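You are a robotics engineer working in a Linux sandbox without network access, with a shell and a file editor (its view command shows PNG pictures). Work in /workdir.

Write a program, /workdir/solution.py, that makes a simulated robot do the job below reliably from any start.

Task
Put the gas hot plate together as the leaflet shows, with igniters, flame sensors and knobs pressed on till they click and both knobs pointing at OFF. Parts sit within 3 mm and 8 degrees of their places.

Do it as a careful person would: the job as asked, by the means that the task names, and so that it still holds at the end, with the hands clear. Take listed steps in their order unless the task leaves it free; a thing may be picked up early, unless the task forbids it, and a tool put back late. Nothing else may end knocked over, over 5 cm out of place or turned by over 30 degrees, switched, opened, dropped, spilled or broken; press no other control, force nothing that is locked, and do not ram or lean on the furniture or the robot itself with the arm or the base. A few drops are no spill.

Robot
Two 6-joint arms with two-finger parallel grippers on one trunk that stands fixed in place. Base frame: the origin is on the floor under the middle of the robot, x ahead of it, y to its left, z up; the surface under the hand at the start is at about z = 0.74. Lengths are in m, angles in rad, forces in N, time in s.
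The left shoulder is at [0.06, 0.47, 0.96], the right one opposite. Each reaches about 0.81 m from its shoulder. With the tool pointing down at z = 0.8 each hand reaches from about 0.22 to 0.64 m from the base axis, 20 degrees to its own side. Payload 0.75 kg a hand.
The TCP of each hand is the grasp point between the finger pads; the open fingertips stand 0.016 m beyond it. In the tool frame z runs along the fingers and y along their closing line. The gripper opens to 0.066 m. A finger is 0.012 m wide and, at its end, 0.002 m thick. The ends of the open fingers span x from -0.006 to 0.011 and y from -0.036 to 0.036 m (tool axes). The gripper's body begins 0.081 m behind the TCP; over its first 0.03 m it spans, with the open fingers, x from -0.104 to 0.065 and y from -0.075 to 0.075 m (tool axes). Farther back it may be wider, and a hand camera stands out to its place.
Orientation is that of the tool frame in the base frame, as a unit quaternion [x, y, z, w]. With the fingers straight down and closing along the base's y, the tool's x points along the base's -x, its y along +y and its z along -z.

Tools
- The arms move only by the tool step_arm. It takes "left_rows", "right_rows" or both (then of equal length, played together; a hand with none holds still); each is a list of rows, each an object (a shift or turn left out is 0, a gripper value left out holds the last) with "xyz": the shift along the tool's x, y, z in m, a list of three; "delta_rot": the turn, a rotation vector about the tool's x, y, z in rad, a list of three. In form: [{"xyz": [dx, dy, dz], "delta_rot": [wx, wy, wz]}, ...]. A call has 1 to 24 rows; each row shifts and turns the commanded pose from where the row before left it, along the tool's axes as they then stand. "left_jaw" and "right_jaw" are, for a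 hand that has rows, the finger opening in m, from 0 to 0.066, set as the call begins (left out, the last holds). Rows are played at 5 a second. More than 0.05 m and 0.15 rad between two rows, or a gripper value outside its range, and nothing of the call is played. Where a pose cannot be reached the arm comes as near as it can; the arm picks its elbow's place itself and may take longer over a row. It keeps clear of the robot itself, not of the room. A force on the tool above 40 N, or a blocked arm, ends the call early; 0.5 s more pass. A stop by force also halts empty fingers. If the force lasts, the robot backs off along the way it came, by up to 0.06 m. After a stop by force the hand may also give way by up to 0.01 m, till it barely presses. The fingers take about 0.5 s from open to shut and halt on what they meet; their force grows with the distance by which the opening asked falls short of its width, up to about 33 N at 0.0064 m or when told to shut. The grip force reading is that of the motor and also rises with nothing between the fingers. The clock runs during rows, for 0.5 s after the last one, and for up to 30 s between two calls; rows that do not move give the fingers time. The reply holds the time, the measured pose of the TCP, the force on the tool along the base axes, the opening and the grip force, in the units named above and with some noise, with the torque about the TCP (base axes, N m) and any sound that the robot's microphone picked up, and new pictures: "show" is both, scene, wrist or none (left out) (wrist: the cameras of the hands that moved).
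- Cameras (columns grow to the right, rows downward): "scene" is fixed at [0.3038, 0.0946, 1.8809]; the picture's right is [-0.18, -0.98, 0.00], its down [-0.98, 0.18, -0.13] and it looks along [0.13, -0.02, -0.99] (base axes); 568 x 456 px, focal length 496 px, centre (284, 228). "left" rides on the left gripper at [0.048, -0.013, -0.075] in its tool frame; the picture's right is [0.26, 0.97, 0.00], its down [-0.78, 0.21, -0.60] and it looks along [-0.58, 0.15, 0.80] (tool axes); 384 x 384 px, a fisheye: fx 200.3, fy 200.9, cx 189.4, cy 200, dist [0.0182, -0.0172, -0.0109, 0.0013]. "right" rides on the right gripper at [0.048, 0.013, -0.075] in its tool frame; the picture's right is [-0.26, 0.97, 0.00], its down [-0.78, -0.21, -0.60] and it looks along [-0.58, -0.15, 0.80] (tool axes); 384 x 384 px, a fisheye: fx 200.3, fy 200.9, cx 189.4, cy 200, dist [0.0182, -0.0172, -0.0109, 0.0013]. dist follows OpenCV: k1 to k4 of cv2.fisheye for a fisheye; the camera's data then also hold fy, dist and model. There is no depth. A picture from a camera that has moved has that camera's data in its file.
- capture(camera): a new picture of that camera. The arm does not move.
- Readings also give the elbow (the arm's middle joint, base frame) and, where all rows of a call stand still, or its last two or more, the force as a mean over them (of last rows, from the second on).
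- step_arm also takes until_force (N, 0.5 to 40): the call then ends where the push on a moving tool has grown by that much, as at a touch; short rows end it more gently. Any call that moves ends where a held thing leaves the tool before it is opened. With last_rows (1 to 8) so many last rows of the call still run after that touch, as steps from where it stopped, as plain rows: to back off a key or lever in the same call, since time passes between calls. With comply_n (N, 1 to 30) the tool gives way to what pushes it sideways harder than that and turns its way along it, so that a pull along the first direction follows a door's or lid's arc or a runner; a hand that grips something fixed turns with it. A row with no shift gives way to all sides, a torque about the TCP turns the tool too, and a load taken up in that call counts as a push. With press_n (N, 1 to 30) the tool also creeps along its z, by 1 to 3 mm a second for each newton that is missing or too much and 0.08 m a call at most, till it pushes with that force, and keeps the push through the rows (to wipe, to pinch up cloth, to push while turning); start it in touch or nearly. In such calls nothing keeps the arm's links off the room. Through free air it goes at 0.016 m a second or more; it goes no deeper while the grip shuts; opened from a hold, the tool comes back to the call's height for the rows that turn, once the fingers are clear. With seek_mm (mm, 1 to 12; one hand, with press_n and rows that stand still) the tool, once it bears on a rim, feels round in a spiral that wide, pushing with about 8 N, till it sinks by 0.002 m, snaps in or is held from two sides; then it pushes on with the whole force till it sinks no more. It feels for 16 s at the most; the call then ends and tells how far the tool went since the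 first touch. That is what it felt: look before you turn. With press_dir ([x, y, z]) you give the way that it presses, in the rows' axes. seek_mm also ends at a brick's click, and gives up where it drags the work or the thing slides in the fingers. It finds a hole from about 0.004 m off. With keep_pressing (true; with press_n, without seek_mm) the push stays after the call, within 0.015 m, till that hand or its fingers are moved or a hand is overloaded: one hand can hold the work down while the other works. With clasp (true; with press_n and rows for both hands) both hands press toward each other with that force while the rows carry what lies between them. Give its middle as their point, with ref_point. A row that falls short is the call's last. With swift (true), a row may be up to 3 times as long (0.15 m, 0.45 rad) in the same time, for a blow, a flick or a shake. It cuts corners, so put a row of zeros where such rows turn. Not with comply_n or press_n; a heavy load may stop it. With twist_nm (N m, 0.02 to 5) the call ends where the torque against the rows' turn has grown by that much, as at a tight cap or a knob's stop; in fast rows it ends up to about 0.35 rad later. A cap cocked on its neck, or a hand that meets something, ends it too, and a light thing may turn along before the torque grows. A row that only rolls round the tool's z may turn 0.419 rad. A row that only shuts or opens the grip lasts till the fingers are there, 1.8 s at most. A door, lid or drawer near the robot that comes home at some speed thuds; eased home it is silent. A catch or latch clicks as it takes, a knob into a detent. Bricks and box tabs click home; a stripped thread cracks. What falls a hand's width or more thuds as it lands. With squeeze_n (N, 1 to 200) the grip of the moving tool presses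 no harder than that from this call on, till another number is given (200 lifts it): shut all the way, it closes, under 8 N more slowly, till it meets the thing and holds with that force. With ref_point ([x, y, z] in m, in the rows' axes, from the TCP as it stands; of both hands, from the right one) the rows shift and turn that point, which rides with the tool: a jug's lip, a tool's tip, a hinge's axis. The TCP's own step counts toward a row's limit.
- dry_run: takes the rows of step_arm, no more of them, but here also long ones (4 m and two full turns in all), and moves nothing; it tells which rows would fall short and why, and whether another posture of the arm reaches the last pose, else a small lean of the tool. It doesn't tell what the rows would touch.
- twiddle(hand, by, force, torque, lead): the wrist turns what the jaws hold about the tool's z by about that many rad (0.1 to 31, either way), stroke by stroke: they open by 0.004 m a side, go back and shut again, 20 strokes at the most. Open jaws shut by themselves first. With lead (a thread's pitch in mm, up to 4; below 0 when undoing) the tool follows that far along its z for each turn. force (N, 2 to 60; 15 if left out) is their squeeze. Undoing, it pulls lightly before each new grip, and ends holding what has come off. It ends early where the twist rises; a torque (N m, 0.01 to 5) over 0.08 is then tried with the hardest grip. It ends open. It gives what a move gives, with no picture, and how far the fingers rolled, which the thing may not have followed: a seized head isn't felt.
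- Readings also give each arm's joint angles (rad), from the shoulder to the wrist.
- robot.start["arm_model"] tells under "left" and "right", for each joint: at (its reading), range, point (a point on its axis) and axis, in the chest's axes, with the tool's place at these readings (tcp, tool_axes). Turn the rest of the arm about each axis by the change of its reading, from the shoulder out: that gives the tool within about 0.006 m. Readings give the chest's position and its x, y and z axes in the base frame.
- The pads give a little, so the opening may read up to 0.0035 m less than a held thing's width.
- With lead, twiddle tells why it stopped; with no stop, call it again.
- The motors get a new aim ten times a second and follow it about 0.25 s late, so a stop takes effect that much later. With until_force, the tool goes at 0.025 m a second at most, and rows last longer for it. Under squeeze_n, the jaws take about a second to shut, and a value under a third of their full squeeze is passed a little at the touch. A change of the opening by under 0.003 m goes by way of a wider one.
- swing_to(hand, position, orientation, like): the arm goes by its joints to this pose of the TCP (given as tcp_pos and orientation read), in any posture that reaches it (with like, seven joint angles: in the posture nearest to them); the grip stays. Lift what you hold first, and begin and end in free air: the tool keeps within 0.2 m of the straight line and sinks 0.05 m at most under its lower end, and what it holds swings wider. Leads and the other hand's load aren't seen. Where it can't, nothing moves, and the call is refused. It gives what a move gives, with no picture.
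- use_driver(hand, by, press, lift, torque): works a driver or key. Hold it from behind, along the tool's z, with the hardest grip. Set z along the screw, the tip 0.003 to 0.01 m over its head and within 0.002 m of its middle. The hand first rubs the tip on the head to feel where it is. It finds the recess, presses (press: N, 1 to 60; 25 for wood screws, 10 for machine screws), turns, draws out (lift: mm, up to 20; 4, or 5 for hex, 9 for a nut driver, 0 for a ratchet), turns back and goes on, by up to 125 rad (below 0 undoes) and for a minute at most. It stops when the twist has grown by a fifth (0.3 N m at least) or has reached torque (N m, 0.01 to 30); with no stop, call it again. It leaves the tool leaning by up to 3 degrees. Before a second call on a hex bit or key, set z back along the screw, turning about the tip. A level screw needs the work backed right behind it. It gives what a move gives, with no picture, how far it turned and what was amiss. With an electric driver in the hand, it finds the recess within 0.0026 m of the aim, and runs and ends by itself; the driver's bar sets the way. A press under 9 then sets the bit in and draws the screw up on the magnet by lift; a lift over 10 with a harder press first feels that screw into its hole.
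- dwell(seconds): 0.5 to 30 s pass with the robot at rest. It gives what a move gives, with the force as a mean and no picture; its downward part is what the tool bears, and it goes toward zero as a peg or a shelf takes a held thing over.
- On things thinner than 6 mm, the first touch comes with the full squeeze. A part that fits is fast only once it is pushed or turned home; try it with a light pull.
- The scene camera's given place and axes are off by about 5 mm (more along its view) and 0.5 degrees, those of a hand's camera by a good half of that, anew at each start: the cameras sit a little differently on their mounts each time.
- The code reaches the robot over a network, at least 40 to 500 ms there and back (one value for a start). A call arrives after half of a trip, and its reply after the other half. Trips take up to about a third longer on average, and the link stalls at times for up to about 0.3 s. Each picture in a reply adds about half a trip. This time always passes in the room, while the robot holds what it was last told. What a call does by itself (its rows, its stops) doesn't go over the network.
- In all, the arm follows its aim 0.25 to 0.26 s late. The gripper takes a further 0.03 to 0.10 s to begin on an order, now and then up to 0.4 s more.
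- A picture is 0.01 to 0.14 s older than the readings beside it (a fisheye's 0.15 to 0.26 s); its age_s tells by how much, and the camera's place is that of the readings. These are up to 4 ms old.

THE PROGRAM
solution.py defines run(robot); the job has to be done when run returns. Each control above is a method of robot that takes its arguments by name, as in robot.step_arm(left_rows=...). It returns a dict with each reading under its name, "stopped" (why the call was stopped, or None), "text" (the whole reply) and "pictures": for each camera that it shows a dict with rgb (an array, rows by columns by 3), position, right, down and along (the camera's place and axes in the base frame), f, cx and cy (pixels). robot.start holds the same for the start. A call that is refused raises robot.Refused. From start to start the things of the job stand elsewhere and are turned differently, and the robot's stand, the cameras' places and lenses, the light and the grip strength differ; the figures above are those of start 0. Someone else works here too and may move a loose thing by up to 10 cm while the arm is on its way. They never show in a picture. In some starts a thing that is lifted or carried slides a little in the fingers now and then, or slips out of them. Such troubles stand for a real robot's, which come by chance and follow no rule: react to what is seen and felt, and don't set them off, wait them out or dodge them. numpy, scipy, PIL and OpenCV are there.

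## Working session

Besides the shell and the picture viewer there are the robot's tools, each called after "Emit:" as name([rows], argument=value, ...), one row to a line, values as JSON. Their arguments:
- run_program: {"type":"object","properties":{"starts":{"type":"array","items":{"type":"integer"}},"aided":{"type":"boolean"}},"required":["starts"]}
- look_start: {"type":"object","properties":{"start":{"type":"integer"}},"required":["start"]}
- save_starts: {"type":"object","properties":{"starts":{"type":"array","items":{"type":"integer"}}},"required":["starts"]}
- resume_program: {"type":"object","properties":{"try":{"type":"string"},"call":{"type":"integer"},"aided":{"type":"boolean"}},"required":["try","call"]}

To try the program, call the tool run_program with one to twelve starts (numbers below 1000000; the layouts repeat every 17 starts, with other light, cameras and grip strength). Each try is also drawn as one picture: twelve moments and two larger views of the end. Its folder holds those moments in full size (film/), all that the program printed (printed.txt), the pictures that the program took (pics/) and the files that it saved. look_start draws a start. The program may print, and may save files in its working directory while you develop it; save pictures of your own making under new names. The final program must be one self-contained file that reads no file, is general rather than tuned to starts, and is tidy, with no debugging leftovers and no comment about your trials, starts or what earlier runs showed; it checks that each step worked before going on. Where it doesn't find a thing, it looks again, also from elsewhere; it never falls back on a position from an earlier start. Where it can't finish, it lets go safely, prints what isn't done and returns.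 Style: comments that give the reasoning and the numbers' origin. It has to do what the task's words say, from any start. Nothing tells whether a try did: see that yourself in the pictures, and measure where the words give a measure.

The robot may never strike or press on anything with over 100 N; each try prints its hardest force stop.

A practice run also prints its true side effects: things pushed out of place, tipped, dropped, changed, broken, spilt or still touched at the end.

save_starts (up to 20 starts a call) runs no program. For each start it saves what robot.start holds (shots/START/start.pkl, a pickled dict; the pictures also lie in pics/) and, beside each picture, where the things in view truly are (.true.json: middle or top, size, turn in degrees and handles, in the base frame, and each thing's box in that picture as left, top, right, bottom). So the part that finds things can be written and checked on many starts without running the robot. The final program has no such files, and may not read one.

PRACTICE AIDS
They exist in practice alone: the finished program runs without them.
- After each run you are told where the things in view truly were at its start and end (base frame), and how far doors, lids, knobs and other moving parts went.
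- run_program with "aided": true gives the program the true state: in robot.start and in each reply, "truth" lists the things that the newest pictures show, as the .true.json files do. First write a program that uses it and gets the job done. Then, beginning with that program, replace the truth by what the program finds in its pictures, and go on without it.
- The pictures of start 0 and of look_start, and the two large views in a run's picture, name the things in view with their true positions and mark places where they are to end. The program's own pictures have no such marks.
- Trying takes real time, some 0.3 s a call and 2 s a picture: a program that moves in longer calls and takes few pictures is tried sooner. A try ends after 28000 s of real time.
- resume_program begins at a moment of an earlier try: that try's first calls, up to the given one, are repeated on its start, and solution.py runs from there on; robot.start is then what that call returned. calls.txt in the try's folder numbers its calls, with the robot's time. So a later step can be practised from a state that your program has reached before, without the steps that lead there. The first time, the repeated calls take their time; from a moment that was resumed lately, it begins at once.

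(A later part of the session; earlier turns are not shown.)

View /workdir/tmp/a.png

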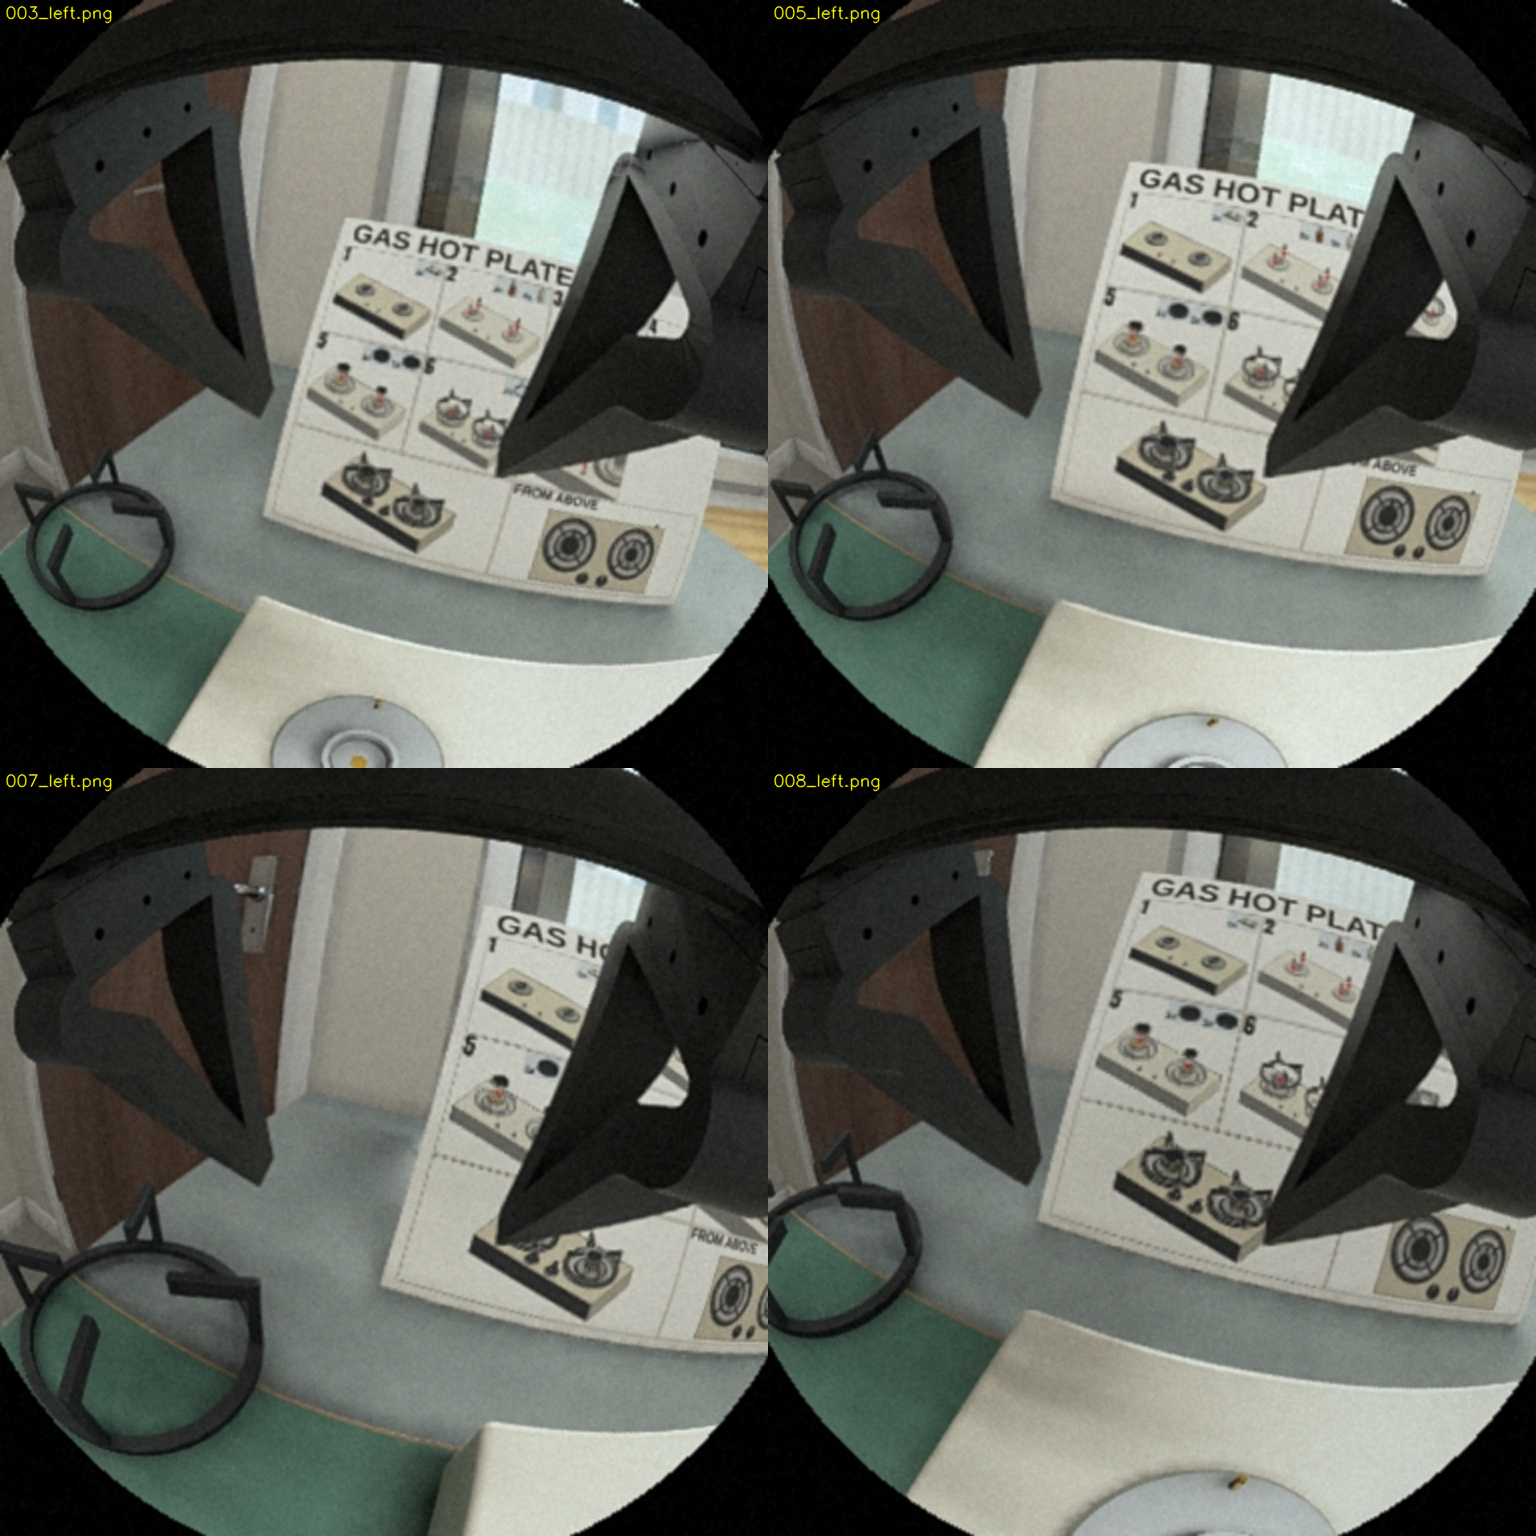

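View /workdir/tmp/b.png

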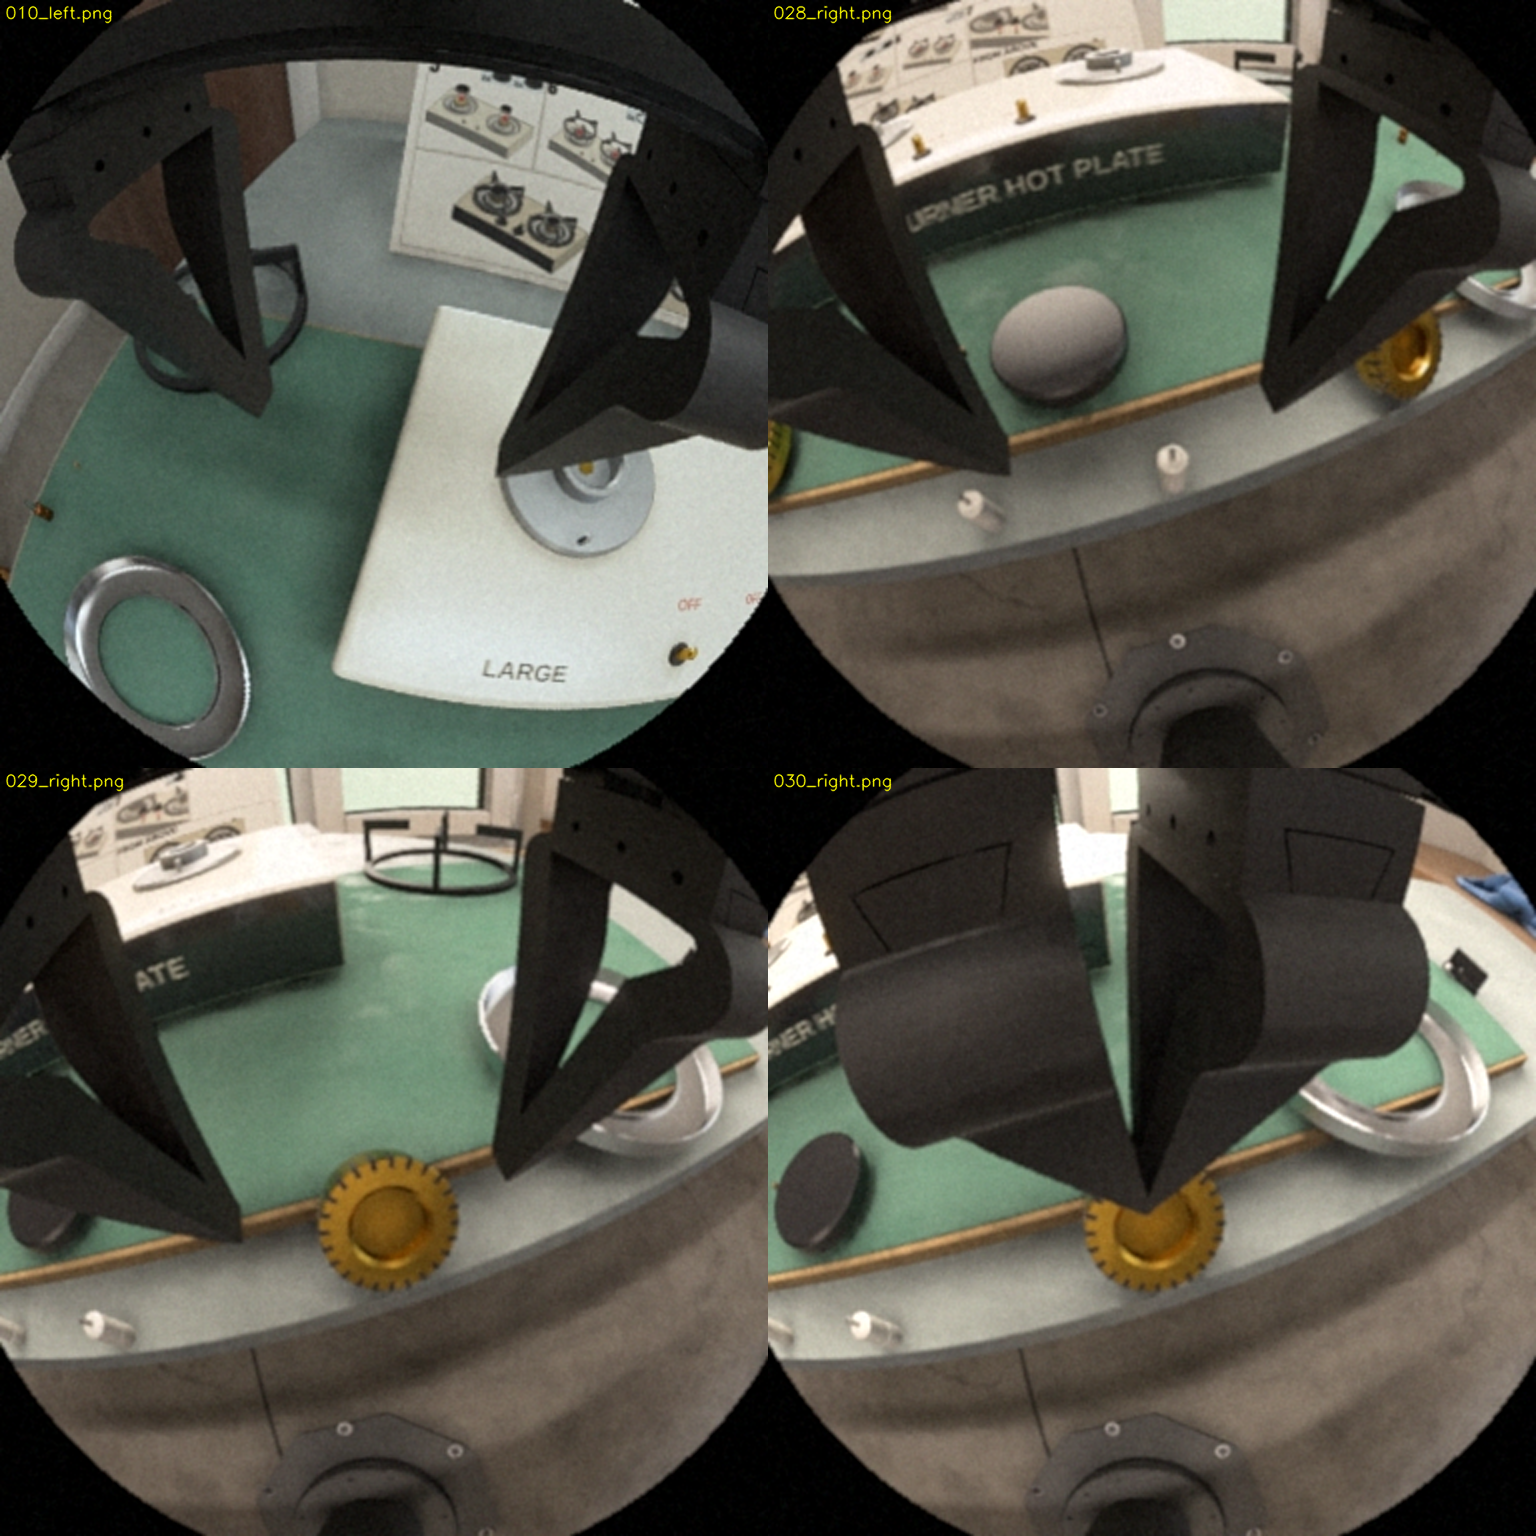

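```bash
cd /workdir; cat > dev/kin.py <<'E'
import numpy as np
from scipy.spatial.transform import Rotation as Rot
def rot(v):
    v=np.asarray(v,float);a=np.linalg.norm(v)
    if a<1e-12: return np.eye(3)
    k=v/a;K=np.array([[0,-k[2],k[1]],[k[2],0,-k[0]],[-k[1],k[0],0]])
    return np.eye(3)+np.sin(a)*K+(1-np.cos(a))*K@K
def rvec(R): return Rot.from_matrix(R).as_rotvec()
J=[0,1,3,4,5,6]
class Arm:
    def __init__(s,start,h):
        m=start['arm_model'][h]; C=np.array(start['chest axes']).T; c=np.array(start['chest position'])
        s.q0=np.array(m['at'])[J]; s.lim=np.array(m['range'])[J]
        s.P=np.array(m['point'])[J]+c; A=np.array(m['axis'])[J]; s.A=A/np.linalg.norm(A,axis=1)[:,None]
        s.p0=np.array(m['tcp'])+c; s.R0=Rot.from_matrix(np.array(m['tool_axes']).T).as_matrix()
    def fk(s,q,jac=False):
        R=np.eye(3);t=np.zeros(3);ax=[];pt=[]
        for a,p,d in zip(s.A,s.P,q-s.q0):
            ax.append(R@a);pt.append(R@p+t)
            Q=rot(a*d);t=t+R@(p-Q@p);R=R@Q
        p=R@s.p0+t
        if jac:
            ax=np.array(ax);pt=np.array(pt)
            return p,R@s.R0,np.vstack([np.cross(ax,p-pt).T,ax.T]),pt,ax
        return p,R@s.R0
    def ik(s,p,R,q,n=40):
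        q=np.array(q,float)
        for i in range(n):
            a,A,Jm,_,_=s.fk(q,True)
            e=np.r_[p-a,rvec(R@A.T)*0.2]
            if np.linalg.norm(e)<1e-6: break
            Jm[3:]*=0.2
            d=Jm.T@np.linalg.solve(Jm@Jm.T+(1e-6+0.05*e@e)*np.eye(6),e)
            q=np.clip(q+d*min(1,0.4/np.abs(d).max()),s.lim[:,0],s.lim[:,1])
        return q,np.linalg.norm(e)
E
cat > tmp/t.py <<'E'
import sys;sys.path.insert(0,'dev')
from kin import *
import pickle
np.set_printoptions(precision=4, suppress=True, linewidth=160)
st=pickle.load(open('shots/0/start.pkl','rb'))
L=pickle.load(open('runs/003_start0/log.pkl','rb'))
for h in('left','right'):
    a=Arm(st,h)
    p,R,Jm,pt,ax=a.fk(np.zeros(6),True);print(p,R,pt,ax,sep='\n')
for tag,h,p,R,r in L:
    a=Arm(st,h);q=np.array(r[h+'_joint angles'])[J]
    f,F=a.fk(q)
    Rr=Rot.from_quat(r[h+'_orientation']).as_matrix()
    s=''
    if h in r['pictures']:
        c=r['pictures'][h]; Rc=np.array([c['right'],c['down'],c['along']]).T
        s=str(Rr.T@(c['position']-r[h+'_tcp_pos']))+str(rvec(Rr.T@Rc))
    print(tag,q,(f-r[h+'_tcp_pos'])*1000,np.degrees(rvec(F@Rr.T)),s)
print(L[5][4]['text']); print(L[5][4]['truth'])
E
python3 tmp/t.py
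```

```text
[0.1195 0.47   1.7597]
[[ 1.      0.0008 -0.0009]
 [-0.0008  1.     -0.    ]
 [ 0.0009  0.      1.    ]]
[[0.06   0.47   0.9119]
 [0.06   0.47   0.96  ]
 [0.1196 0.47   1.26  ]
 [0.1196 0.47   1.46  ]
 [0.1196 0.4701 1.56  ]
 [0.1195 0.47   1.6647]]
[[ 0.      0.     -1.    ]
 [-0.0001  1.      0.    ]
 [-0.0001  1.      0.    ]
 [ 0.0001  0.     -1.    ]
 [-0.0001  1.     -0.    ]
 [ 0.0001  0.     -1.    ]]
[ 0.1193 -0.47    1.7598]
[[ 1.     -0.0008 -0.001 ]
 [ 0.0008  1.      0.    ]
 [ 0.001  -0.      1.    ]]
[[ 0.06   -0.47    0.912 ]
 [ 0.06   -0.47    0.96  ]
 [ 0.1195 -0.47    1.26  ]
 [ 0.1195 -0.47    1.46  ]
 [ 0.1194 -0.47    1.56  ]
 [ 0.1194 -0.47    1.6648]]
[[ 0.      0.      1.    ]
 [ 0.0001  1.      0.    ]
 [ 0.0001  1.     -0.    ]
 [-0.0001 -0.      1.    ]
 [ 0.      1.     -0.    ]
 [-0.0002  0.      1.    ]]
 [ 0.461 -0.264  2.058  0.009  1.36   0.459] [-0.2656 -0.1825  0.2095] [ 0.0276  0.0032 -0.0472] 
high [0.763 0.855 0.229 0.    2.066 0.761] [ 0.223  -0.2017  0.355 ] [-0.0167 -0.0426 -0.0585] [ 0.0478 -0.0125 -0.0737][-0.5447 -0.4179  1.2646]
leaf [ 0.67   0.826  0.639 -0.377  1.211  0.716] [-0.0033  0.2973 -0.6858] [ 0.0175  0.0538 -0.0269] [ 0.0485 -0.012  -0.0741][-0.5428 -0.4191  1.2652]
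leaf [ 0.595  1.012  0.319 -0.291  1.346  0.59 ] [ 0.0646 -0.0547 -0.4301] [-0.0134 -0.0441  0.0158] [ 0.0485 -0.0124 -0.0736][-0.546  -0.4198  1.2644]
leaf [ 0.595  1.038  0.276 -0.291  1.37   0.588] [ 0.0902  0.1435 -0.0743] [-0.0016 -0.07    0.0199] [ 0.0485 -0.0125 -0.0741][-0.5452 -0.4201  1.2632]
leaf [ 0.442  0.752  1.115 -0.298  0.824  0.593] [-0.0603 -0.5352  1.0384] [-0.0743 -0.1313  0.032 ] [ 0.0486 -0.0125 -0.0737][-0.5457 -0.4185  1.2632]
leaf [ 0.593  0.976  0.639 -0.326  1.086  0.681] [ 0.5802  0.767  -0.0522] [-0.0657 -0.1094  0.0357] [ 0.0486 -0.0122 -0.074 ][-0.5439 -0.4204  1.2636]
burner [ 0.543  0.799  0.887 -0.017  1.443  0.541] [-0.1048 -0.4958  0.419 ] [-0.0065 -0.0199 -0.062 ] [ 0.0483 -0.0123 -0.0738][-0.5453 -0.4179  1.2648]
burner [ 0.541  0.803  0.962 -0.017  1.346  0.541] [-0.2437  0.1997 -0.6371] [0.0221 0.0203 0.0833] [ 0.0484 -0.0123 -0.0736][-0.5461 -0.4187  1.2629]
spindle [ 0.714  0.733  1.152 -0.024  1.255  0.717] [-0.0672 -0.098   0.1619] [ 0.0049 -0.0588  0.0305] [ 0.0482 -0.0126 -0.0738][-0.5446 -0.4185  1.2626]
spindle [ 0.726  0.728  1.211 -0.024  1.199  0.733] [ 0.4751 -0.0479  0.6224] [-0.1048 -0.1412  0.1869] [ 0.0482 -0.0126 -0.0737][-0.5459 -0.4198  1.2622]
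head [ 0.721  0.185  2.077 -0.03   0.862  0.74 ] [ 0.1127 -0.1364  0.5243] [-0.0424  0.042   0.0365] 
head [ 0.716  0.272  2.112 -0.035  0.709  0.742] [-0.0385 -0.0892  0.1756] [-0.0579 -0.0397  0.0542] [ 0.0484 -0.0123 -0.0738][-0.5441 -0.4195  1.2642]
cap [ 0.848  0.483  1.798 -0.042  0.824  0.873] [-0.0626 -0.0637  0.1111] [-0.0803 -0.0264 -0.0012] [ 0.0482 -0.0122 -0.0735][-0.5428 -0.4197  1.2639]
ring [ 0.307  0.197  2.175 -0.005  0.74   0.305] [-0.1407 -0.2703  0.331 ] [ 0.0172 -0.0073 -0.0379] [ 0.0483 -0.0125 -0.074 ][-0.5442 -0.4173  1.264 ]
sensor [-0.07   0.297  2.073  0.028  0.728 -0.094] [-0.2826  0.4097 -0.2172] [0.0275 0.121  0.0841] [ 0.0483 -0.0124 -0.0738][-0.5442 -0.4168  1.2636]
knob [-0.021  0.024  2.557  0.031  0.532 -0.052] [-0.2181  0.2742  0.0787] [ 0.052  -0.0024  0.0274] [ 0.0482 -0.0123 -0.0739][-0.5447 -0.4183  1.264 ]
grate [0.061 0.258 1.831 0.016 1.005 0.049] [ 0.3126 -0.1773  0.5714] [-0.0197 -0.0951 -0.0433] 
grate [0.054 0.73  1.086 0.016 1.285 0.044] [-0.085  -0.3291 -0.1774] [-0.0832 -0.0387 -0.048 ] [ 0.0482 -0.0123 -0.0737][-0.5443 -0.4196  1.2645]
away [ 0.131 -0.525  2.278  0.01   1.346  0.124] [ 0.0422 -0.028  -0.2999] [ 0.0486  0.1202 -0.114 ] 
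ign [1.049 0.541 1.307 0.    1.286 1.049] [-0.1544  0.2124 -0.3339] [0.0456 0.0778 0.0641] [ 0.0488  0.013  -0.0741][-0.4482 -0.5809  1.7585]
ign [1.049 0.682 1.4   0.    1.042 1.049] [ 0.0923 -0.0325  0.0833] [-0.0301  0.0223 -0.0515] [ 0.0488  0.0133 -0.074 ][-0.4488 -0.583   1.7592]
head [0.895 0.483 1.799 0.    0.874 0.897] [0.7483 0.415  0.3595] [ 0.0537 -0.1088 -0.051 ] [ 0.0489  0.0133 -0.074 ][-0.4484 -0.5828  1.7587]
shut [0.895 0.482 1.801 0.    0.874 0.897] [0.2518 0.4205 0.227 ] [ 0.0095 -0.0722  0.0636] [ 0.0488  0.0132 -0.0741][-0.4484 -0.5828  1.7573]
half [0.895 0.332 1.71  0.    1.127 0.897] [ 0.0906 -0.031   0.0445] [-0.0688  0.0138  0.0644] [ 0.0488  0.013  -0.0739][-0.4481 -0.5826  1.7577]
clock: 10.5
left_tcp_pos: [0.6428, 0.2425, 0.8763]
left_orientation: [0.001, 0.967, 0.003, 0.255]
left_wrist_force: [7.5, -4.5, -1.0]
left_mean force: [6.62, -3.29, -0.97]
left_ft_torque: [0.09, 0.07, 0.04]
left_gripper_width: 0.066
left_grip_force: 0.0
left_joint angles: [0.442, 0.752, 0.0, 1.115, -0.298, 0.824, 0.593]
left_elbow: [0.285, 0.364, 1.138]
right_tcp_pos: [0.3004, -0.3491, 0.9984]
right_orientation: [0.001, 1.0, 0.004, -0.005]
right_wrist_force: [3.3, 1.7, 0.5]
right_mean force: [3.72, 1.39, 0.48]
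right_ft_torque: [-0.01, 0.06, -0.01]
right_gripper_width: 0.066
right_grip_force: 0.0
right_joint angles: [0.457, -0.269, 0.0, 2.065, 0.014, 1.351, 0.454]
right_elbow: [0.0401, -0.48, 1.2651]
left joints allow a turn about the tool's z of: [3.665, -2.443]
chest position: [-0.0, 0.0, 0.96]
chest axes: [[1.0, 0.0, 0.0], [0.0, 1.0, 0.0], [0.0, 0.0, 1.0]]
[{'name': 'chrome drip ring', 'centre': [0.41, 0.29, 0.759], 'size': [0.128, 0.125, 0.014], 'yaw': -90.0, 'tilt': 0, 'foot_top_z': [0.752, 0.766]}, {'name': 'large burner head', 'centre': [0.359, 0.16, 0.764], 'size': [0.054, 0.054, 0.024], 'yaw': 162.0, 'tilt': 0, 'foot_top_z': [0.752, 0.776]}, {'name': 'large burner cap', 'centre': [0.367, -0.013, 0.759], 'size': [0.056, 0.056, 0.015], 'yaw': -75.0, 'tilt': 0, 'foot_top_z': [0.752, 0.767]}, {'name': 'iron grate', 'centre': [0.654, 0.359, 0.779], 'size': [0.148, 0.148, 0.054], 'yaw': -19.0, 'tilt': 0, 'foot_top_z': [0.752, 0.806]}, {'name': 'chrome drip ring', 'centre': [0.368, -0.272, 0.759], 'size': [0.128, 0.125, 0.014], 'yaw': 38.0, 'tilt': 0, 'foot_top_z': [0.752, 0.766]}, {'name': 'small burner head', 'centre': [0.322, -0.146, 0.756], 'size': [0.042, 0.042, 0.024], 'yaw': -89.0, 'tilt': 45, 'foot_top_z': [0.733, 0.78]}, {'name': 'small burner cap', 'centre': [0.378, 0.071, 0.759], 'size': [0.044, 0.044, 0.015], 'yaw': -136.0, 'tilt': 0, 'foot_top_z': [0.752, 0.767]}, {'name': 'iron grate', 'centre': [0.633, -0.301, 0.779], 'size': [0.148, 0.148, 0.054], 'yaw': 17.0, 'tilt': 0, 'foot_top_z': [0.752, 0.806]}, {'name': 'copper flame sensor', 'centre': [0.455, 0.412, 0.766], 'size': [0.01, 0.01, 0.029], 'yaw': 25.0, 'tilt': 0, 'foot_top_z': [0.752, 0.781]}, {'name': 'burner knob', 'centre': [0.325, 0.389, 0.759], 'size': [0.036, 0.036, 0.023], 'yaw': 97.0, 'tilt': 33, 'foot_top_z':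 [0.739, 0.78]}, {'name': 'burner knob', 'centre': [0.419, -0.427, 0.758], 'size': [0.036, 0.036, 0.023], 'yaw': -75.0, 'tilt': 28, 'foot_top_z': [0.738, 0.779]}, {'name': 'hot plate case', 'centre': [0.555, 0.01, 0.791], 'size': [0.36, 0.19, 0.078], 'yaw': -90.0, 'tilt': 0, 'foot_top_z': [0.752, 0.83]}, {'name': 'hot plate leaflet', 'centre': [0.86, 0.037, 0.873], 'size': [0.42, 0.193, 0.265], 'yaw': -91.0, 'tilt': 0, 'foot_top_z': [0.74, 1.005]}, {'name': 'hot plate job board', 'centre': [0.5, 0.01, 0.748], 'size': [0.85, 0.33, 0.017], 'yaw': -90.0, 'tilt': 0, 'foot_top_z': [0.74, 0.757]}]
```

```bash
cd /workdir; cat > dev/lib1.py <<'E'
import pickle, time
np.set_printoptions(precision=4, suppress=True, linewidth=160)
DOWN=np.diag([-1.,1,-1])
def rz(a): return rot([0,0,a])
def ry(a): return rot([0,a,0])
def rx(a): return rot([a,0,0])
D=np.pi/180
def ori(head,tilt=0,roll=0): return rz(head*D)@ry(-tilt*D)@DOWN@rz(roll*D)
class B:
    def __init__(s,robot):
        s.r=robot; s.last=robot.start; s.log=[]
        s.arm={h:Arm(robot.start,h) for h in ('left','right')}
        s.cmd={h:s.pose(h) for h in s.arm}
        s.qc={h:s.arm[h].ik(*s.cmd[h],s.q(h))[0] for h in s.arm}
    def q(s,h): return np.array(s.last[h+'_joint angles'])[J]
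    def pose(s,h):
        return np.array(s.last[h+'_tcp_pos']),Rot.from_quat(s.last[h+'_orientation']).as_matrix()
    def radial(s,h,p):
        d=np.array(p)-s.arm[h].P[1]; return np.degrees(np.arctan2(d[1],d[0]))
    def reach(s,h,p,R): return np.linalg.norm(np.array(p)-0.1997*R[:,2]-s.arm[h].P[1])
    def move(s,h,p,R,show='none',step=0.045,tag='',still=0,**kw):
        p=np.array(p,float); a=s.arm[h]
        if s.reach(h,p,R)>0.603:
            print(tag,'UNREACHABLE',s.reach(h,p,R)); return None
        p0,R0=s.cmd[h]; w=rvec(R0.T@R)
        n=max(1,int(np.ceil(max(np.linalg.norm(p-p0)/step,np.linalg.norm(w)/0.14))))
        rows=[];pc,Rc=p0,R0;q=s.qc[h]
        for i in range(1,n+1):
            pi=p0+(p-p0)*i/n;Ri=R0@rot(w*i/n)
            d=pi-0.1997*Ri[:,2]-a.P[1];L=np.linalg.norm(d)
            if L>0.603: pi=pi-d*(1-0.603/L)
            q,e=a.ik(pi,Ri,q)
            if e>1e-4: print('ik fail',e,q)
            rows.append({'xyz':[float(v) for v in Rc.T@(pi-pc)],'delta_rot':[float(v) for v in rvec(Rc.T@Ri)]})
            pc,Rc=pi,Ri
        rows+=[{'xyz':[0,0,0]}]*still
        while rows:
            part,rows=rows[:24],rows[24:]
            s.last=s.r.step_arm(**{h+'_rows':part},show=show if not rows else 'none',**kw)
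            if s.last['stopped']: break
        s.cmd[h]=(p,R); s.qc[h]=q
        pq,Q=s.pose(h)
        extra=[l for l in s.last['text'].split('\n') if not l.startswith(('clock','left_','right_','chest','left joints','right joints'))]
        print(tag,h,'t',s.last['clock'],'cmd',p,'err',((pq-p)*1000).round(1),'dq',((s.q(h)-q)*1000).round(0),'F',s.last[h+'_wrist_force'],'w',s.last[h+'_gripper_width'],s.last['stopped'],extra)
        s.log.append((tag,h,p,R,q,dict(s.last)))
        return s.last
    def view(s,h,p,head=None,tilt=0,roll=0,tag='',show='wrist',still=2,**kw):
        hd=s.radial(h,p) if head is None else head
        while s.reach(h,p,ori(hd,tilt,roll))>0.598 and tilt<80: tilt+=2
        return s.move(h,p,ori(hd,tilt,roll),show=show,tag=tag,still=still,**kw)
    def cap(s,c,tag=''):
        r=s.r.capture(camera=c); s.log.append((tag,c,None,None,None,dict(r))); return r
    def save(s,name='log.pkl'): pickle.dump(s.log,open(name,'wb'))
E
cat > dev/e2.py <<'E'
def run(robot):
    b=B(robot)
    b.view('right',[0.30,-0.45,1.0],show='none')
    L='left'
    b.view(L,[0.5,0.2,1.0],show='both',tag='high')
    b.view(L,[0.62,0.2,1.0],tilt=50,tag='leaf')
    for y,z,ro in ((0.15,1.0,0),(0.16,0.99,10),(0.17,1.0,-10)):
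        b.view(L,[0.77,y,z],tilt=60,roll=ro,tag='leaf')
    b.view(L,[0.58,0.12,0.95],tilt=30,show='none')
    for p,hd,ti in (([0.53,0.105,0.92],None,0),([0.53,0.105,0.88],None,0),([0.53,0.105,0.855],None,10),([0.55,0.09,0.86],None,30),([0.53,0.105,0.86],0,10),([0.53,0.105,0.86],-70,10),([0.53,0.105,0.86],30,0),([0.53,0.105,0.86],-100,0),([0.49,0.105,0.85],0,0),([0.56,0.105,0.85],0,20)):
        b.view(L,p,hd,ti,tag='burner')
    for p,hd,ti in (([0.45,0.03,0.89],None,0),([0.445,0.04,0.85],0,0),([0.445,0.04,0.85],-50,0),([0.445,0.04,0.85],-100,0),([0.445,0.04,0.85],40,0),([0.46,0.01,0.86],0,20)):
        b.view(L,p,hd,ti,tag='spindle')
    b.view(L,[0.35,0.17,0.88],show='none')
    for name,p in (('head',[0.34,0.17,0.80]),('ign',[0.355,0.091,0.80]),('cap',[0.286,0.045,0.79]),('ring',[0.36,0.29,0.81]),('knob',[0.397,0.395,0.80])):
        p=np.array(p)
        b.view(L,p+[0,0,0.03],tag=name)
        b.view(L,p,tag=name)
        hd=b.radial(L,p)
        b.view(L,p+[0.015*np.cos(hd*D),0.015*np.sin(hd*D),0.005],tilt=32,tag=name)
        b.view(L,p+[0,0,0.01],head=hd+80,tag=name)
        b.view(L,p+[0,0,0.05],show='none')
    b.view(L,[0.5,0.35,0.9],show='none')
    for p,hd,ti in (([0.586,0.347,0.87],None,0),([0.586,0.347,0.84],None,0),([0.55,0.347,0.84],None,20),([0.586,0.347,0.84],40,0),([0.586,0.347,0.84],-70,0)):
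        b.view(L,p,hd,ti,tag='grate')
    b.view(L,[0.3,0.45,1.0],show='none')
    R='right'
    b.view(R,[0.45,-0.2,0.95],show='both')
    for p,hd,ti in (([0.53,-0.085,0.9],None,0),([0.53,-0.085,0.855],None,10),([0.53,-0.085,0.86],0,10),([0.53,-0.085,0.86],80,10),([0.445,-0.02,0.85],0,0)):
        b.view(R,p,hd,ti,tag='burner')
    b.view(R,[0.45,-0.3,0.9],show='none')
    for name,p in (('sensor',[0.496,-0.404,0.80]),('head',[0.41,-0.367,0.80]),('knob',[0.289,-0.383,0.80])):
        p=np.array(p)
        b.view(R,p+[0,0,0.03],tag=name)
        b.view(R,p,tag=name)
        hd=b.radial(R,p)
        b.view(R,p+[0.015*np.cos(hd*D),0.015*np.sin(hd*D),0.005],tilt=32,tag=name)
        b.view(R,p+[0,0,0.01],head=hd+80,tag=name)
        b.view(R,p+[0,0,0.05],show='none')
    b.save()
E
cat dev/kin.py dev/lib1.py dev/e2.py > solution.py
```

```text
(no output)
```

Emit:
run_program(starts=[4], aided=true)

```text
start 4: the program ran to its end; ended at 195 s after 78 calls; force stops 2, the hardest at 40 N; side effects: none; picture: runs/004_start4/film.png
truly, at the start (base frame, m): chrome drip ring middle [0.36, 0.29, 0.759], turned -90.0 degrees; large burner head middle [0.34, 0.17, 0.764], turned -90.0 degrees; large burner cap middle [0.34, -0.068, 0.759], turned -90.0 degrees; iron grate middle [0.586, 0.347, 0.779], turned -150.0 degrees; chrome drip ring middle [0.411, -0.258, 0.759], turned 179.0 degrees; small burner head middle [0.41, -0.367, 0.764], turned -4.0 degrees; small burner cap middle [0.286, 0.045, 0.759], turned -46.0 degrees; iron grate middle [0.61, -0.296, 0.779], turned 163.0 degrees; white igniter middle [0.355, 0.091, 0.766], turned 162.0 degrees; burner knob middle [0.397, 0.395, 0.763], turned 144.0 degrees; white igniter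 middle [0.38, 0.003, 0.766], turned 73.0 degrees; copper flame sensor middle [0.496, -0.404, 0.766], turned 29.0 degrees; burner knob middle [0.289, -0.383, 0.763], turned -105.0 degrees; hot plate case middle [0.505, 0.01, 0.791], turned -90.0 degrees; hot plate job board middle [0.45, 0.01, 0.748], turned -90.0 degrees
truly, at the end (base frame, m): chrome drip ring middle [0.36, 0.289, 0.759], turned -90.0 degrees; large burner head middle [0.34, 0.169, 0.764], turned -90.0 degrees; large burner cap middle [0.34, -0.069, 0.759], turned -90.0 degrees; iron grate middle [0.586, 0.346, 0.779], turned -150.0 degrees; chrome drip ring middle [0.425, -0.281, 0.759], turned 177.0 degrees; small burner head middle [0.41, -0.368, 0.764], turned -4.0 degrees; small burner cap middle [0.286, 0.044, 0.759], turned -46.0 degrees; iron grate middle [0.61, -0.297, 0.779], turned 163.0 degrees; white igniter middle [0.355, 0.09, 0.766], turned 162.0 degrees; burner knob middle [0.397, 0.394, 0.763], turned 144.0 degrees; white igniter middle [0.38, 0.002, 0.766], turned 73.0 degrees; copper flame sensor middle [0.496, -0.405, 0.766], turned 29.0 degrees; burner knob middle [0.289, -0.384, 0.763], turned -105.0 degrees; hot plate case middle [0.486, -0.027, 0.791], turned -81.0 degrees; hot plate job board middle [0.45, 0.009, 0.748], turned -90.0 degrees
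7  0.85 ] err [ -6.2   1.3 -28. ] dq [   5. -106.  453.  379. -880.  724.] F [4.0, 2.2, -3.1] w 0.0659 None ['right hand out of reach, approached as far as the arm can: row 9 (row 9: joint 6 at its end (1 is at the shoulder); short by 0.006 m and 0.14 rad)', 'stops so far: 1, the hardest at 40 N']
knob right t 184.8 cmd [ 0.289 -0.383  0.83 ] err [ 60.  118.1 -36.3] dq [ 375.  267.   -5. 1220. -924.  212.] F [-2.5, -3.4, 2.0] w 0.0659 None ['stops so far: 1, the hardest at 40 N']
knob right t 186.1 cmd [ 0.289 -0.383  0.8  ] err [ 69.8 124.5 -13.3] dq [ 367.  206.  -64. 1108. -797.  327.] F [5.3, 3.3, 3.8] w 0.0651 stopped in row 2 (right hand): the force on the tool passed its limit at 40 N (the readings are from after the stop); the commanded pose is now the measured one ['stops so far: 2, the hardest at 40 N', 'stopped in row 2 (right hand): the force on the tool passed its limit at 40 N (the readings are from after the stop); the commanded pose is now the measured one']
knob right t 188.2 cmd [ 0.303  -0.3777  0.805 ] err [ 58.3 102.6  -8.9] dq [ 663.  473. -465. 1546. -660.  217.] F [-1.8, -3.1, 2.6] w 0.0659 None ['stops so far: 2, the hardest at 40 N']
ik fail 0.005466170244960807 [ 0.3355  0.0346  2.513  -3.0543 -0.5517  1.788 ]
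ik fail 0.020403643584699902 [ 0.3628  0.0501  2.485  -3.0543 -0.6065  1.746 ]
knob right t 191.7 cmd [ 0.289 -0.383  0.81 ] err [ 54.4 114.1 -23.4] dq [  382.   212.   -12.  4291.   371. -2943.] F [-0.7, 0.9, -1.6] w 0.0659 None ['stops so far: 2, the hardest at 40 N']
ik fail 0.0205106945272407 [ 0.3628  0.036   2.4819 -3.0543 -0.6239  1.8855]
ik fail 0.020613396827488455 [ 0.3628  0.022   2.4786 -3.0543 -0.6413  2.0251]
ik fail 0.020712070925199316 [ 0.3628  0.0083  2.475  -3.0543 -0.6586  2.1646]
ik fail 0.02080709298792823 [ 0.3628 -0.0052  2.4713 -3.0543 -0.676   2.3041]
ik fail 0.020898887428224894 [ 0.3627 -0.0185  2.4673 -3.0543 -0.6933  2.4436]
ik fail 0.020987918716195177 [ 0.3627 -0.0316  2.4631 -3.0543 -0.7106  2.583 ]
ik fail 0.021074682575246115 [ 0.3627 -0.0444  2.4587 -3.0543 -0.7279  2.7225]
ik fail 0.02115969666658401 [ 0.3626 -0.057   2.4542 -3.0543 -0.7451  2.8619]
ik fail 0.021243490884624787 [ 0.3626 -0.0693  2.4494 -3.0543 -0.7622  3.0014]
ik fail 0.01799680625273312 [ 0.3626 -0.083   2.4462 -3.0543 -0.7764  3.0543]
 right t 195.1 cmd [ 0.289 -0.383  0.85 ] err [ 40.3 112.  -25.6] dq [  412.   174.    69.  4805.   539. -3345.] F [2.7, 2.5, -2.8] w 0.0659 None ['stops so far: 2, the hardest at 40 N']
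```

```bash
cd /workdir; cut -c1-330 runs/004_start4/printed.txt | head -70
```

```text
 right t 2.9 cmd [ 0.3  -0.45  1.  ] err [-1.1  0.5 -3.7] dq [-8.  8.  6. 14. -2. -9.] F [4.3, 0.4, 1.0] w 0.0659 None []
high left t 5.3 cmd [0.5 0.2 1. ] err [-1.6 -0.9  3.2] dq [ 2. -9.  7.  3. -2.  3.] F [-7.3, 4.1, -2.3] w 0.0659 None []
leaf left t 8.1 cmd [0.62 0.2  1.  ] err [ -0.8  -0.7 -16.3] dq [-0. 25.  1. 14.  8. -9.] F [5.6, -3.6, 0.3] w 0.0659 None []
leaf left t 10.2 cmd [0.77 0.15 1.  ] err [-1.6 -2.7  4.1] dq [ 2. -6.  3. 10.  0. -3.] F [-2.3, 1.0, 0.6] w 0.0659 None []
leaf left t 11.9 cmd [0.77 0.16 0.99] err [-0.2 -3.2  1.2] dq [  3.   9. -20.   3.   9.   8.] F [2.0, -1.1, 0.9] w 0.0659 None []
leaf left t 13.8 cmd [0.77 0.17 1.  ] err [ -0.8  -3.1 -20.4] dq [  3.  26.  -2.  10.   9. -10.] F [-3.4, 0.6, -2.2] w 0.0659 None []
 left t 16.3 cmd [0.58 0.12 0.95] err [  1.8   1.3 -21.1] dq [-5. 37. -7.  7. -0. -4.] F [6.9, -4.4, -0.4] w 0.0659 None []
burner left t 18.3 cmd [0.53  0.105 0.92 ] err [1.3 0.4 2.2] dq [-2. -2. -3.  2.  0. -1.] F [-8.8, 7.7, -2.0] w 0.0659 None []
burner left t 19.8 cmd [0.53  0.105 0.88 ] err [ 2.2 -0.8  7. ] dq [ -2.   4. -30.   2.  19.  -1.] F [-0.7, 0.6, 0.7] w 0.0659 None []
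burner left t 21.3 cmd [0.53  0.105 0.855] err [ -2.1   2.3 -20.1] dq [ -2.  43. -17.   3.  14.  -1.] F [8.0, -6.7, -1.3] w 0.0659 None []
burner left t 23.2 cmd [0.55 0.09 0.86] err [ -2.    2.  -19.7] dq [-2. 36. -8.  7. 11. -4.] F [6.6, -4.3, -0.8] w 0.0659 None []
burner left t 25.7 cmd [0.53  0.105 0.86 ] err [1.2 0.1 2. ] dq [-2. -2. -4.  3.  3. -7.] F [-7.3, 5.5, -0.3] w 0.0659 None []
burner left t 28.9 cmd [0.53  0.105 0.86 ] err [-2.5 -0.4 -7.2] dq [ 2.  9.  4.  2. -0.  5.] F [-5.8, 2.8, -0.6] w 0.0659 None []
burner left t 32.8 cmd [0.53  0.105 0.86 ] err [ 0.9 -0.8  1.4] dq [ -2.   4. -11.   5.   5.  -1.] F [-7.7, 6.5, -0.8] w 0.0659 None []
burner left t 37.5 cmd [0.53  0.105 0.86 ] err [ 0.2 -1.4  2.1] dq [ 1.  1. -9.  3.  4.  7.] F [-4.6, 3.7, 0.5] w 0.0659 None []
burner left t 41.4 cmd [0.49  0.105 0.85 ] err [ -1.9   2.2 -18.5] dq [ -2.  42. -17.   5.  11.  -5.] F [7.7, -5.5, -0.9] w 0.0659 None []
burner left t 42.9 cmd [0.56  0.105 0.85 ] err [-52.1  -0.1 -15.9] dq [ 14.  15. -10. 155. 202. -45.] F [-5.2, 4.5, -0.6] w 0.0659 stopped in row 4 (left hand): the force on the tool passed its limit at 40 N (the readings are from after the stop); the commanded pose is now the measured one ['stops so far: 1, the hardest at 40 N'
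spindle left t 45.2 cmd [0.45 0.03 0.89] err [-29.    3.7  12.6] dq [ -20.  146. -314.  161.  324.  100.] F [-1.2, 2.7, 0.0] w 0.0659 None ['left hand out of reach, approached as far as the arm can: row 7 (row 7: the arm is stretched; short by 0.01 m and 0.07 rad)', 'stops so far: 1, the hardest at 40 N']
spindle left t 48.0 cmd [0.445 0.04  0.85 ] err [-42.8   8.2  -9.3] dq [ -7.  51. -44. 153. 200.  61.] F [8.2, -7.2, -0.2] w 0.0659 None ['stops so far: 1, the hardest at 40 N']
spindle left t 50.7 cmd [0.445 0.04  0.85 ] err [-43.    7.3  -9.4] dq [ -7.  48. -38. 155. 192.  66.] F [8.2, -7.5, 0.1] w 0.0659 None ['stops so far: 1, the hardest at 40 N']
spindle left t 53.4 cmd [0.445 0.04  0.85 ] err [-42.9   7.3  -7.6] dq [ -7.  48. -44. 155. 199.  65.] F [-1.0, 1.6, -2.6] w 0.0659 None ['stops so far: 1, the hardest at 40 N']
spindle left t 58.3 cmd [0.445 0.04  0.85 ] err [-42.4   6.5  -5.5] dq [ -6.  47. -49. 156. 201.  59.] F [-1.4, 0.2, -1.2] w 0.0659 None ['stops so far: 1, the hardest at 40 N']
spindle left t 60.8 cmd [0.46 0.01 0.86] err [-38.6   8.5 -15.7] dq [  -9.   75. -125.  182.  254.   -9.] F [6.3, -9.2, -1.0] w 0.0659 None ['stops so far: 1, the hardest at 40 N']
 left t 63.5 cmd [0.35 0.17 0.88] err [-40.8  -4.   24.8] dq [  6.   7. -81. 154. 267.  29.] F [4.2, -3.3, -1.2] w 0.0659 None ['stops so far: 1, the hardest at 40 N']
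head left t 65.1 cmd [0.34 0.17 0.83] err [-50.7  -3.7  40.8] dq [ 23. -65. -37. 169. 265.  20.] F [0.8, -0.7, 1.3] w 0.0659 None ['stops so far: 1, the hardest at 40 N']
head left t 66.6 cmd [0.34 0.17 0.8 ] err [-56.   -3.9  45. ] dq [ 32. -93.  -7. 178. 260.  11.] F [0.8, 0.1, 2.1] w 0.0659 None ['stops so far: 1, the hardest at 40 N']
head left t 68.7 cmd [0.3502 0.159  0.805 ] err [-56.5  -1.   29.4] dq [  68. -136.   -8.  223.  336.  -17.] F [3.1, -3.7, -1.8] w 0.0659 None ['stops so far: 1, the hardest at 40 N']
head left t 72.2 cmd [0.34 0.17 0.81] err [-56.3  -2.6  40.4] dq [ 32. -84.  -6. 172. 252.   6.] F [-3.0, 3.7, 0.2] w 0.0659 None ['stops so far: 1, the hardest at 40 N']
 left t 75.5 cmd [0.34 0.17 0.85] err [-49.6  -1.5  25.9] dq [ 16. -18. -50. 164. 268.  18.] F [-0.5, -0.8, -4.1] w 0.0659 None ['stops so far: 1, the hardest at 40 N']
ign left t 77.3 cmd [0.355 0.091 0.83 ] err [-45.2  -0.5  32.5] dq [  9. -35. -42. 169. 231.  24.] F [-3.1, 5.4, 0.3] w 0.0659 None ['stops so far: 1, the hardest at 40 N']
ign left t 78.8 cmd [0.355 0.091 0.8  ] err [-50.6  -1.2  36.9] dq [ 18. -57. -15. 175. 225.  22.] F [1.0, 0.2, 2.3] w 0.0659 None ['stops so far: 1, the hardest at 40 N']
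ign left t 80.9 cmd [0.3642 0.0792 0.805 ] err [-51.9   3.1  18.5] dq [ 46. -83.  -6. 219. 273. -19.] F [3.4, -2.9, -2.0] w 0.0659 None ['stops so far: 1, the hardest at 40 N']
ign left t 84.4 cmd [0.355 0.091 0.81 ] err [-52.1  -0.7  34.4] dq [ 18. -53. -15. 179. 224.  10.] F [-3.6, 4.1, 1.0] w 0.0659 None ['stops so far: 1, the hardest at 40 N']
 left t 87.8 cmd [0.355 0.091 0.85 ] err [-44.8   0.2  16.5] dq [  6.  14. -62. 169. 237.  29.] F [0.9, -1.9, -2.0] w 0.0659 None ['stops so far: 1, the hardest at 40 N']
cap left t 89.3 cmd [0.286 0.045 0.82 ] err [-41.8  -4.7  46.4] dq [  5. -34. -92. 192. 261.  15.] F [-1.8, 4.8, 0.0] w 0.0659 None ['stops so far: 1, the hardest at 40 N']
cap left t 90.8 cmd [0.286 0.045 0.79 ] err [-46.9  -7.4  50.5] dq [ 16. -57. -71. 199. 248.  11.] F [0.5, -1.5, 2.0] w 0.0659 None ['stops so far: 1, the hardest at 40 N']
cap left t 92.9 cmd [0.293  0.0318 0.795 ] err [-48.1  -2.6  30.1] dq [ 45. -84. -46. 266. 292. -50.] F [2.2, -5.2, -1.8] w 0.0659 None ['stops so far: 1, the hardest at 40 N']
cap left t 96.5 cmd [0.286 0.045 0.8  ] err [-48.8  -4.7  48. ] dq [ 18. -59. -55. 198. 238.   8.] F [-2.9, 4.4, -0.1] w 0.0659 None ['stops so far: 1, the hardest at 40 N']
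 left t 99.8 cmd [0.286 0.045 0.84 ] err [-40.7  -4.2  31.5] dq [   2.   11. -115.  192.  263.   24.] F [-1.5, 1.2, -2.0] w 0.0659 None ['stops so far: 1, the hardest at 40 N']
ring left t 102.1 cmd [0.36 0.29 0.84] err [-58.7  -3.8  33.6] dq [ 35. -72. -11. 126. 304.  39.] F [3.1, -2.5, -0.6] w 0.0659 None ['stops so far: 1, the hardest at 40 N']
ring left t 103.7 cmd [0.36 0.29 0.81] err [-62.7  -2.6  43.9] dq [  40. -130.   28.  129.  293.   38.] F [1.0, -0.2, 2.2] w 0.0659 None ['stops so far: 1, the hardest at 40 N']
ring left t 105.8 cmd [0.3729 0.2823 0.815 ] err [-63.7  -0.8  31. ] dq [  89. -205.   14.   66.  409.  129.] F [4.2, -2.4, -1.0] w 0.0659 None ['stops so far: 1, the hardest at 40 N']
ring left t 109.3 cmd [0.36 0.29 0.82] err [-63.3  -2.1  39.4] dq [  43. -115.   25.  125.  290.   38.] F [-3.6, 2.0, 0.5] w 0.0659 None ['stops so far: 1, the hardest at 40 N']
 left t 112.6 cmd [0.36 0.29 0.86] err [-56.   -1.9  29.3] dq [ 28. -51. -22. 119. 301.  43.] F [-0.9, -0.4, -2.7] w 0.0659 None ['stops so far: 1, the hardest at 40 N']
knob left t 114.3 cmd [0.397 0.395 0.83 ] err [-69.6  -4.   33. ] dq [  36. -115.   53.   51.  299.   74.] F [3.3, -0.6, -0.3] w 0.0659 None ['stops so far: 1, the hardest at 40 N']
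knob left t 115.8 cmd [0.397 0.395 0.8  ] err [-73.6  -2.1  38.2] dq [  36. -153.   86.   49.  285.   73.] F [0.8, -0.5, 3.0] w 0.0659 None ['stops so far: 1, the hardest at 40 N']
knob left t 117.9 cmd [0.4116 0.3917 0.805 ] err [-75.4   1.8  26.3] dq [  71. -246.   77.  -89.  417.  230.] F [4.1, -0.3, -1.5] w 0.0659 None ['stops so far: 1, the hardest at 40 N']
ik fail 0.008516843386440558 [ 0.2379  0.2726  2.1397  3.0543 -0.6867 -1.812 ]
ik fail 0.021428116264747096 [ 0.2187  0.2879  2.1083  3.0543 -0.7455 -1.7477]
knob left t 121.5 cmd [0.397 0.395 0.81 ] err [-73.9  -0.9  34.3] dq [   27.  -143.    89. -3000.  1767.  3204.] F [-3.2, 0.3, 0.6] w 0.0659 None ['stops so far: 1, the hardest at 40 N']
ik fail 0.021506787496275773 [ 0.2187  0.2778  2.1058  3.0543 -0.7582 -1.8873]
ik fail 0.021580628330298935 [ 0.2187  0.2678  2.1032  3.0543 -0.771  -2.0268]
ik fail 0.02164994663230587 [ 0.2187  0.258   2.1003  3.0543 -0.7838 -2.1664]
ik fail 0.021715126244407634 [ 0.2188  0.2482  2.0973  3.0543 -0.7967 -2.3059]
ik fail 0.021776617995801884 [ 0.2188  0.2386  2.0941  3.0543 -0.8095 -2.4454]
ik fail 0.02183492972077572 [ 0.2188  0.2292  2.0907  3.0543 -0.8224 -2.5849]
ik fail 0.021890615450725563 [ 0.2189  0.2199  2.0872  3.0543 -0.8354 -2.7243]
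ik fail 0.021944263957820353 [ 0.2189  0.2107  2.0834  3.0543 -0.8483 -2.8638]
ik fail 0.021996486837142316 [ 0.219   0.2016  2.0796  3.0543 -0.8613 -3.0033]
ik fail 0.02001045552076344 [ 0.219   0.1911  2.0779  3.0543 -0.8705 -3.0543]
 left t 125.0 cmd [0.397 0.395 0.85 ] err [-66.9  -0.6  24.4] dq [   22.   -79.    41. -3005.  2034.  3122.] F [0.5, -0.1, -3.5] w 0.0659 None ['stops so far: 1, the hardest at 40 N']
ik fail 0.02173721172368127 [ 0.2378  0.2559  1.9095  3.0543 -0.974  -3.0543]
ik fail 0.023598315190700613 [ 0.2533  0.3311  1.727   3.0543 -1.081  -3.0543]
ik fail 0.02564401546411232 [ 0.2663  0.4189  1.5245  3.0543 -1.1954 -3.0543]
 left t 126.8 cmd [0.5  0.35 0.9 ] err [-52.6   6.3   6. ] dq [   -4.   -25.    41. -3003.  2602.  3108.] F [-5.7, 2.4, -0.1] w 0.0659 None ['stops so far: 1, the hardest at 40 N']
ik fail 0.02626596230342406 [ 0.2527  0.5208  1.3898  3.0543 -1.2282 -3.0543]
ik fail 0.02692663530480822 [ 0.2406  0.6289  1.2357  3.0543 -1.274  -3.0543]
ik fail 0.027667940842008347 [ 0.2297  0.7485  1.053   3.0543 -1.3372 -3.0543]
grate left t 128.7 cmd [0.586 0.347 0.87 ] err [-62.3  11.7 -13.4] dq [  -10.   -46.   155. -3016.  2798.  3101.] F [-7.6, 1.9, -0.7] w 0.0659 None ['stops so far: 1, the hardest at 40 N']
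ik fail 0.02664312526520346 [ 0.2297  0.7826  1.0932  3.0543 -1.263  -3.0543]
```

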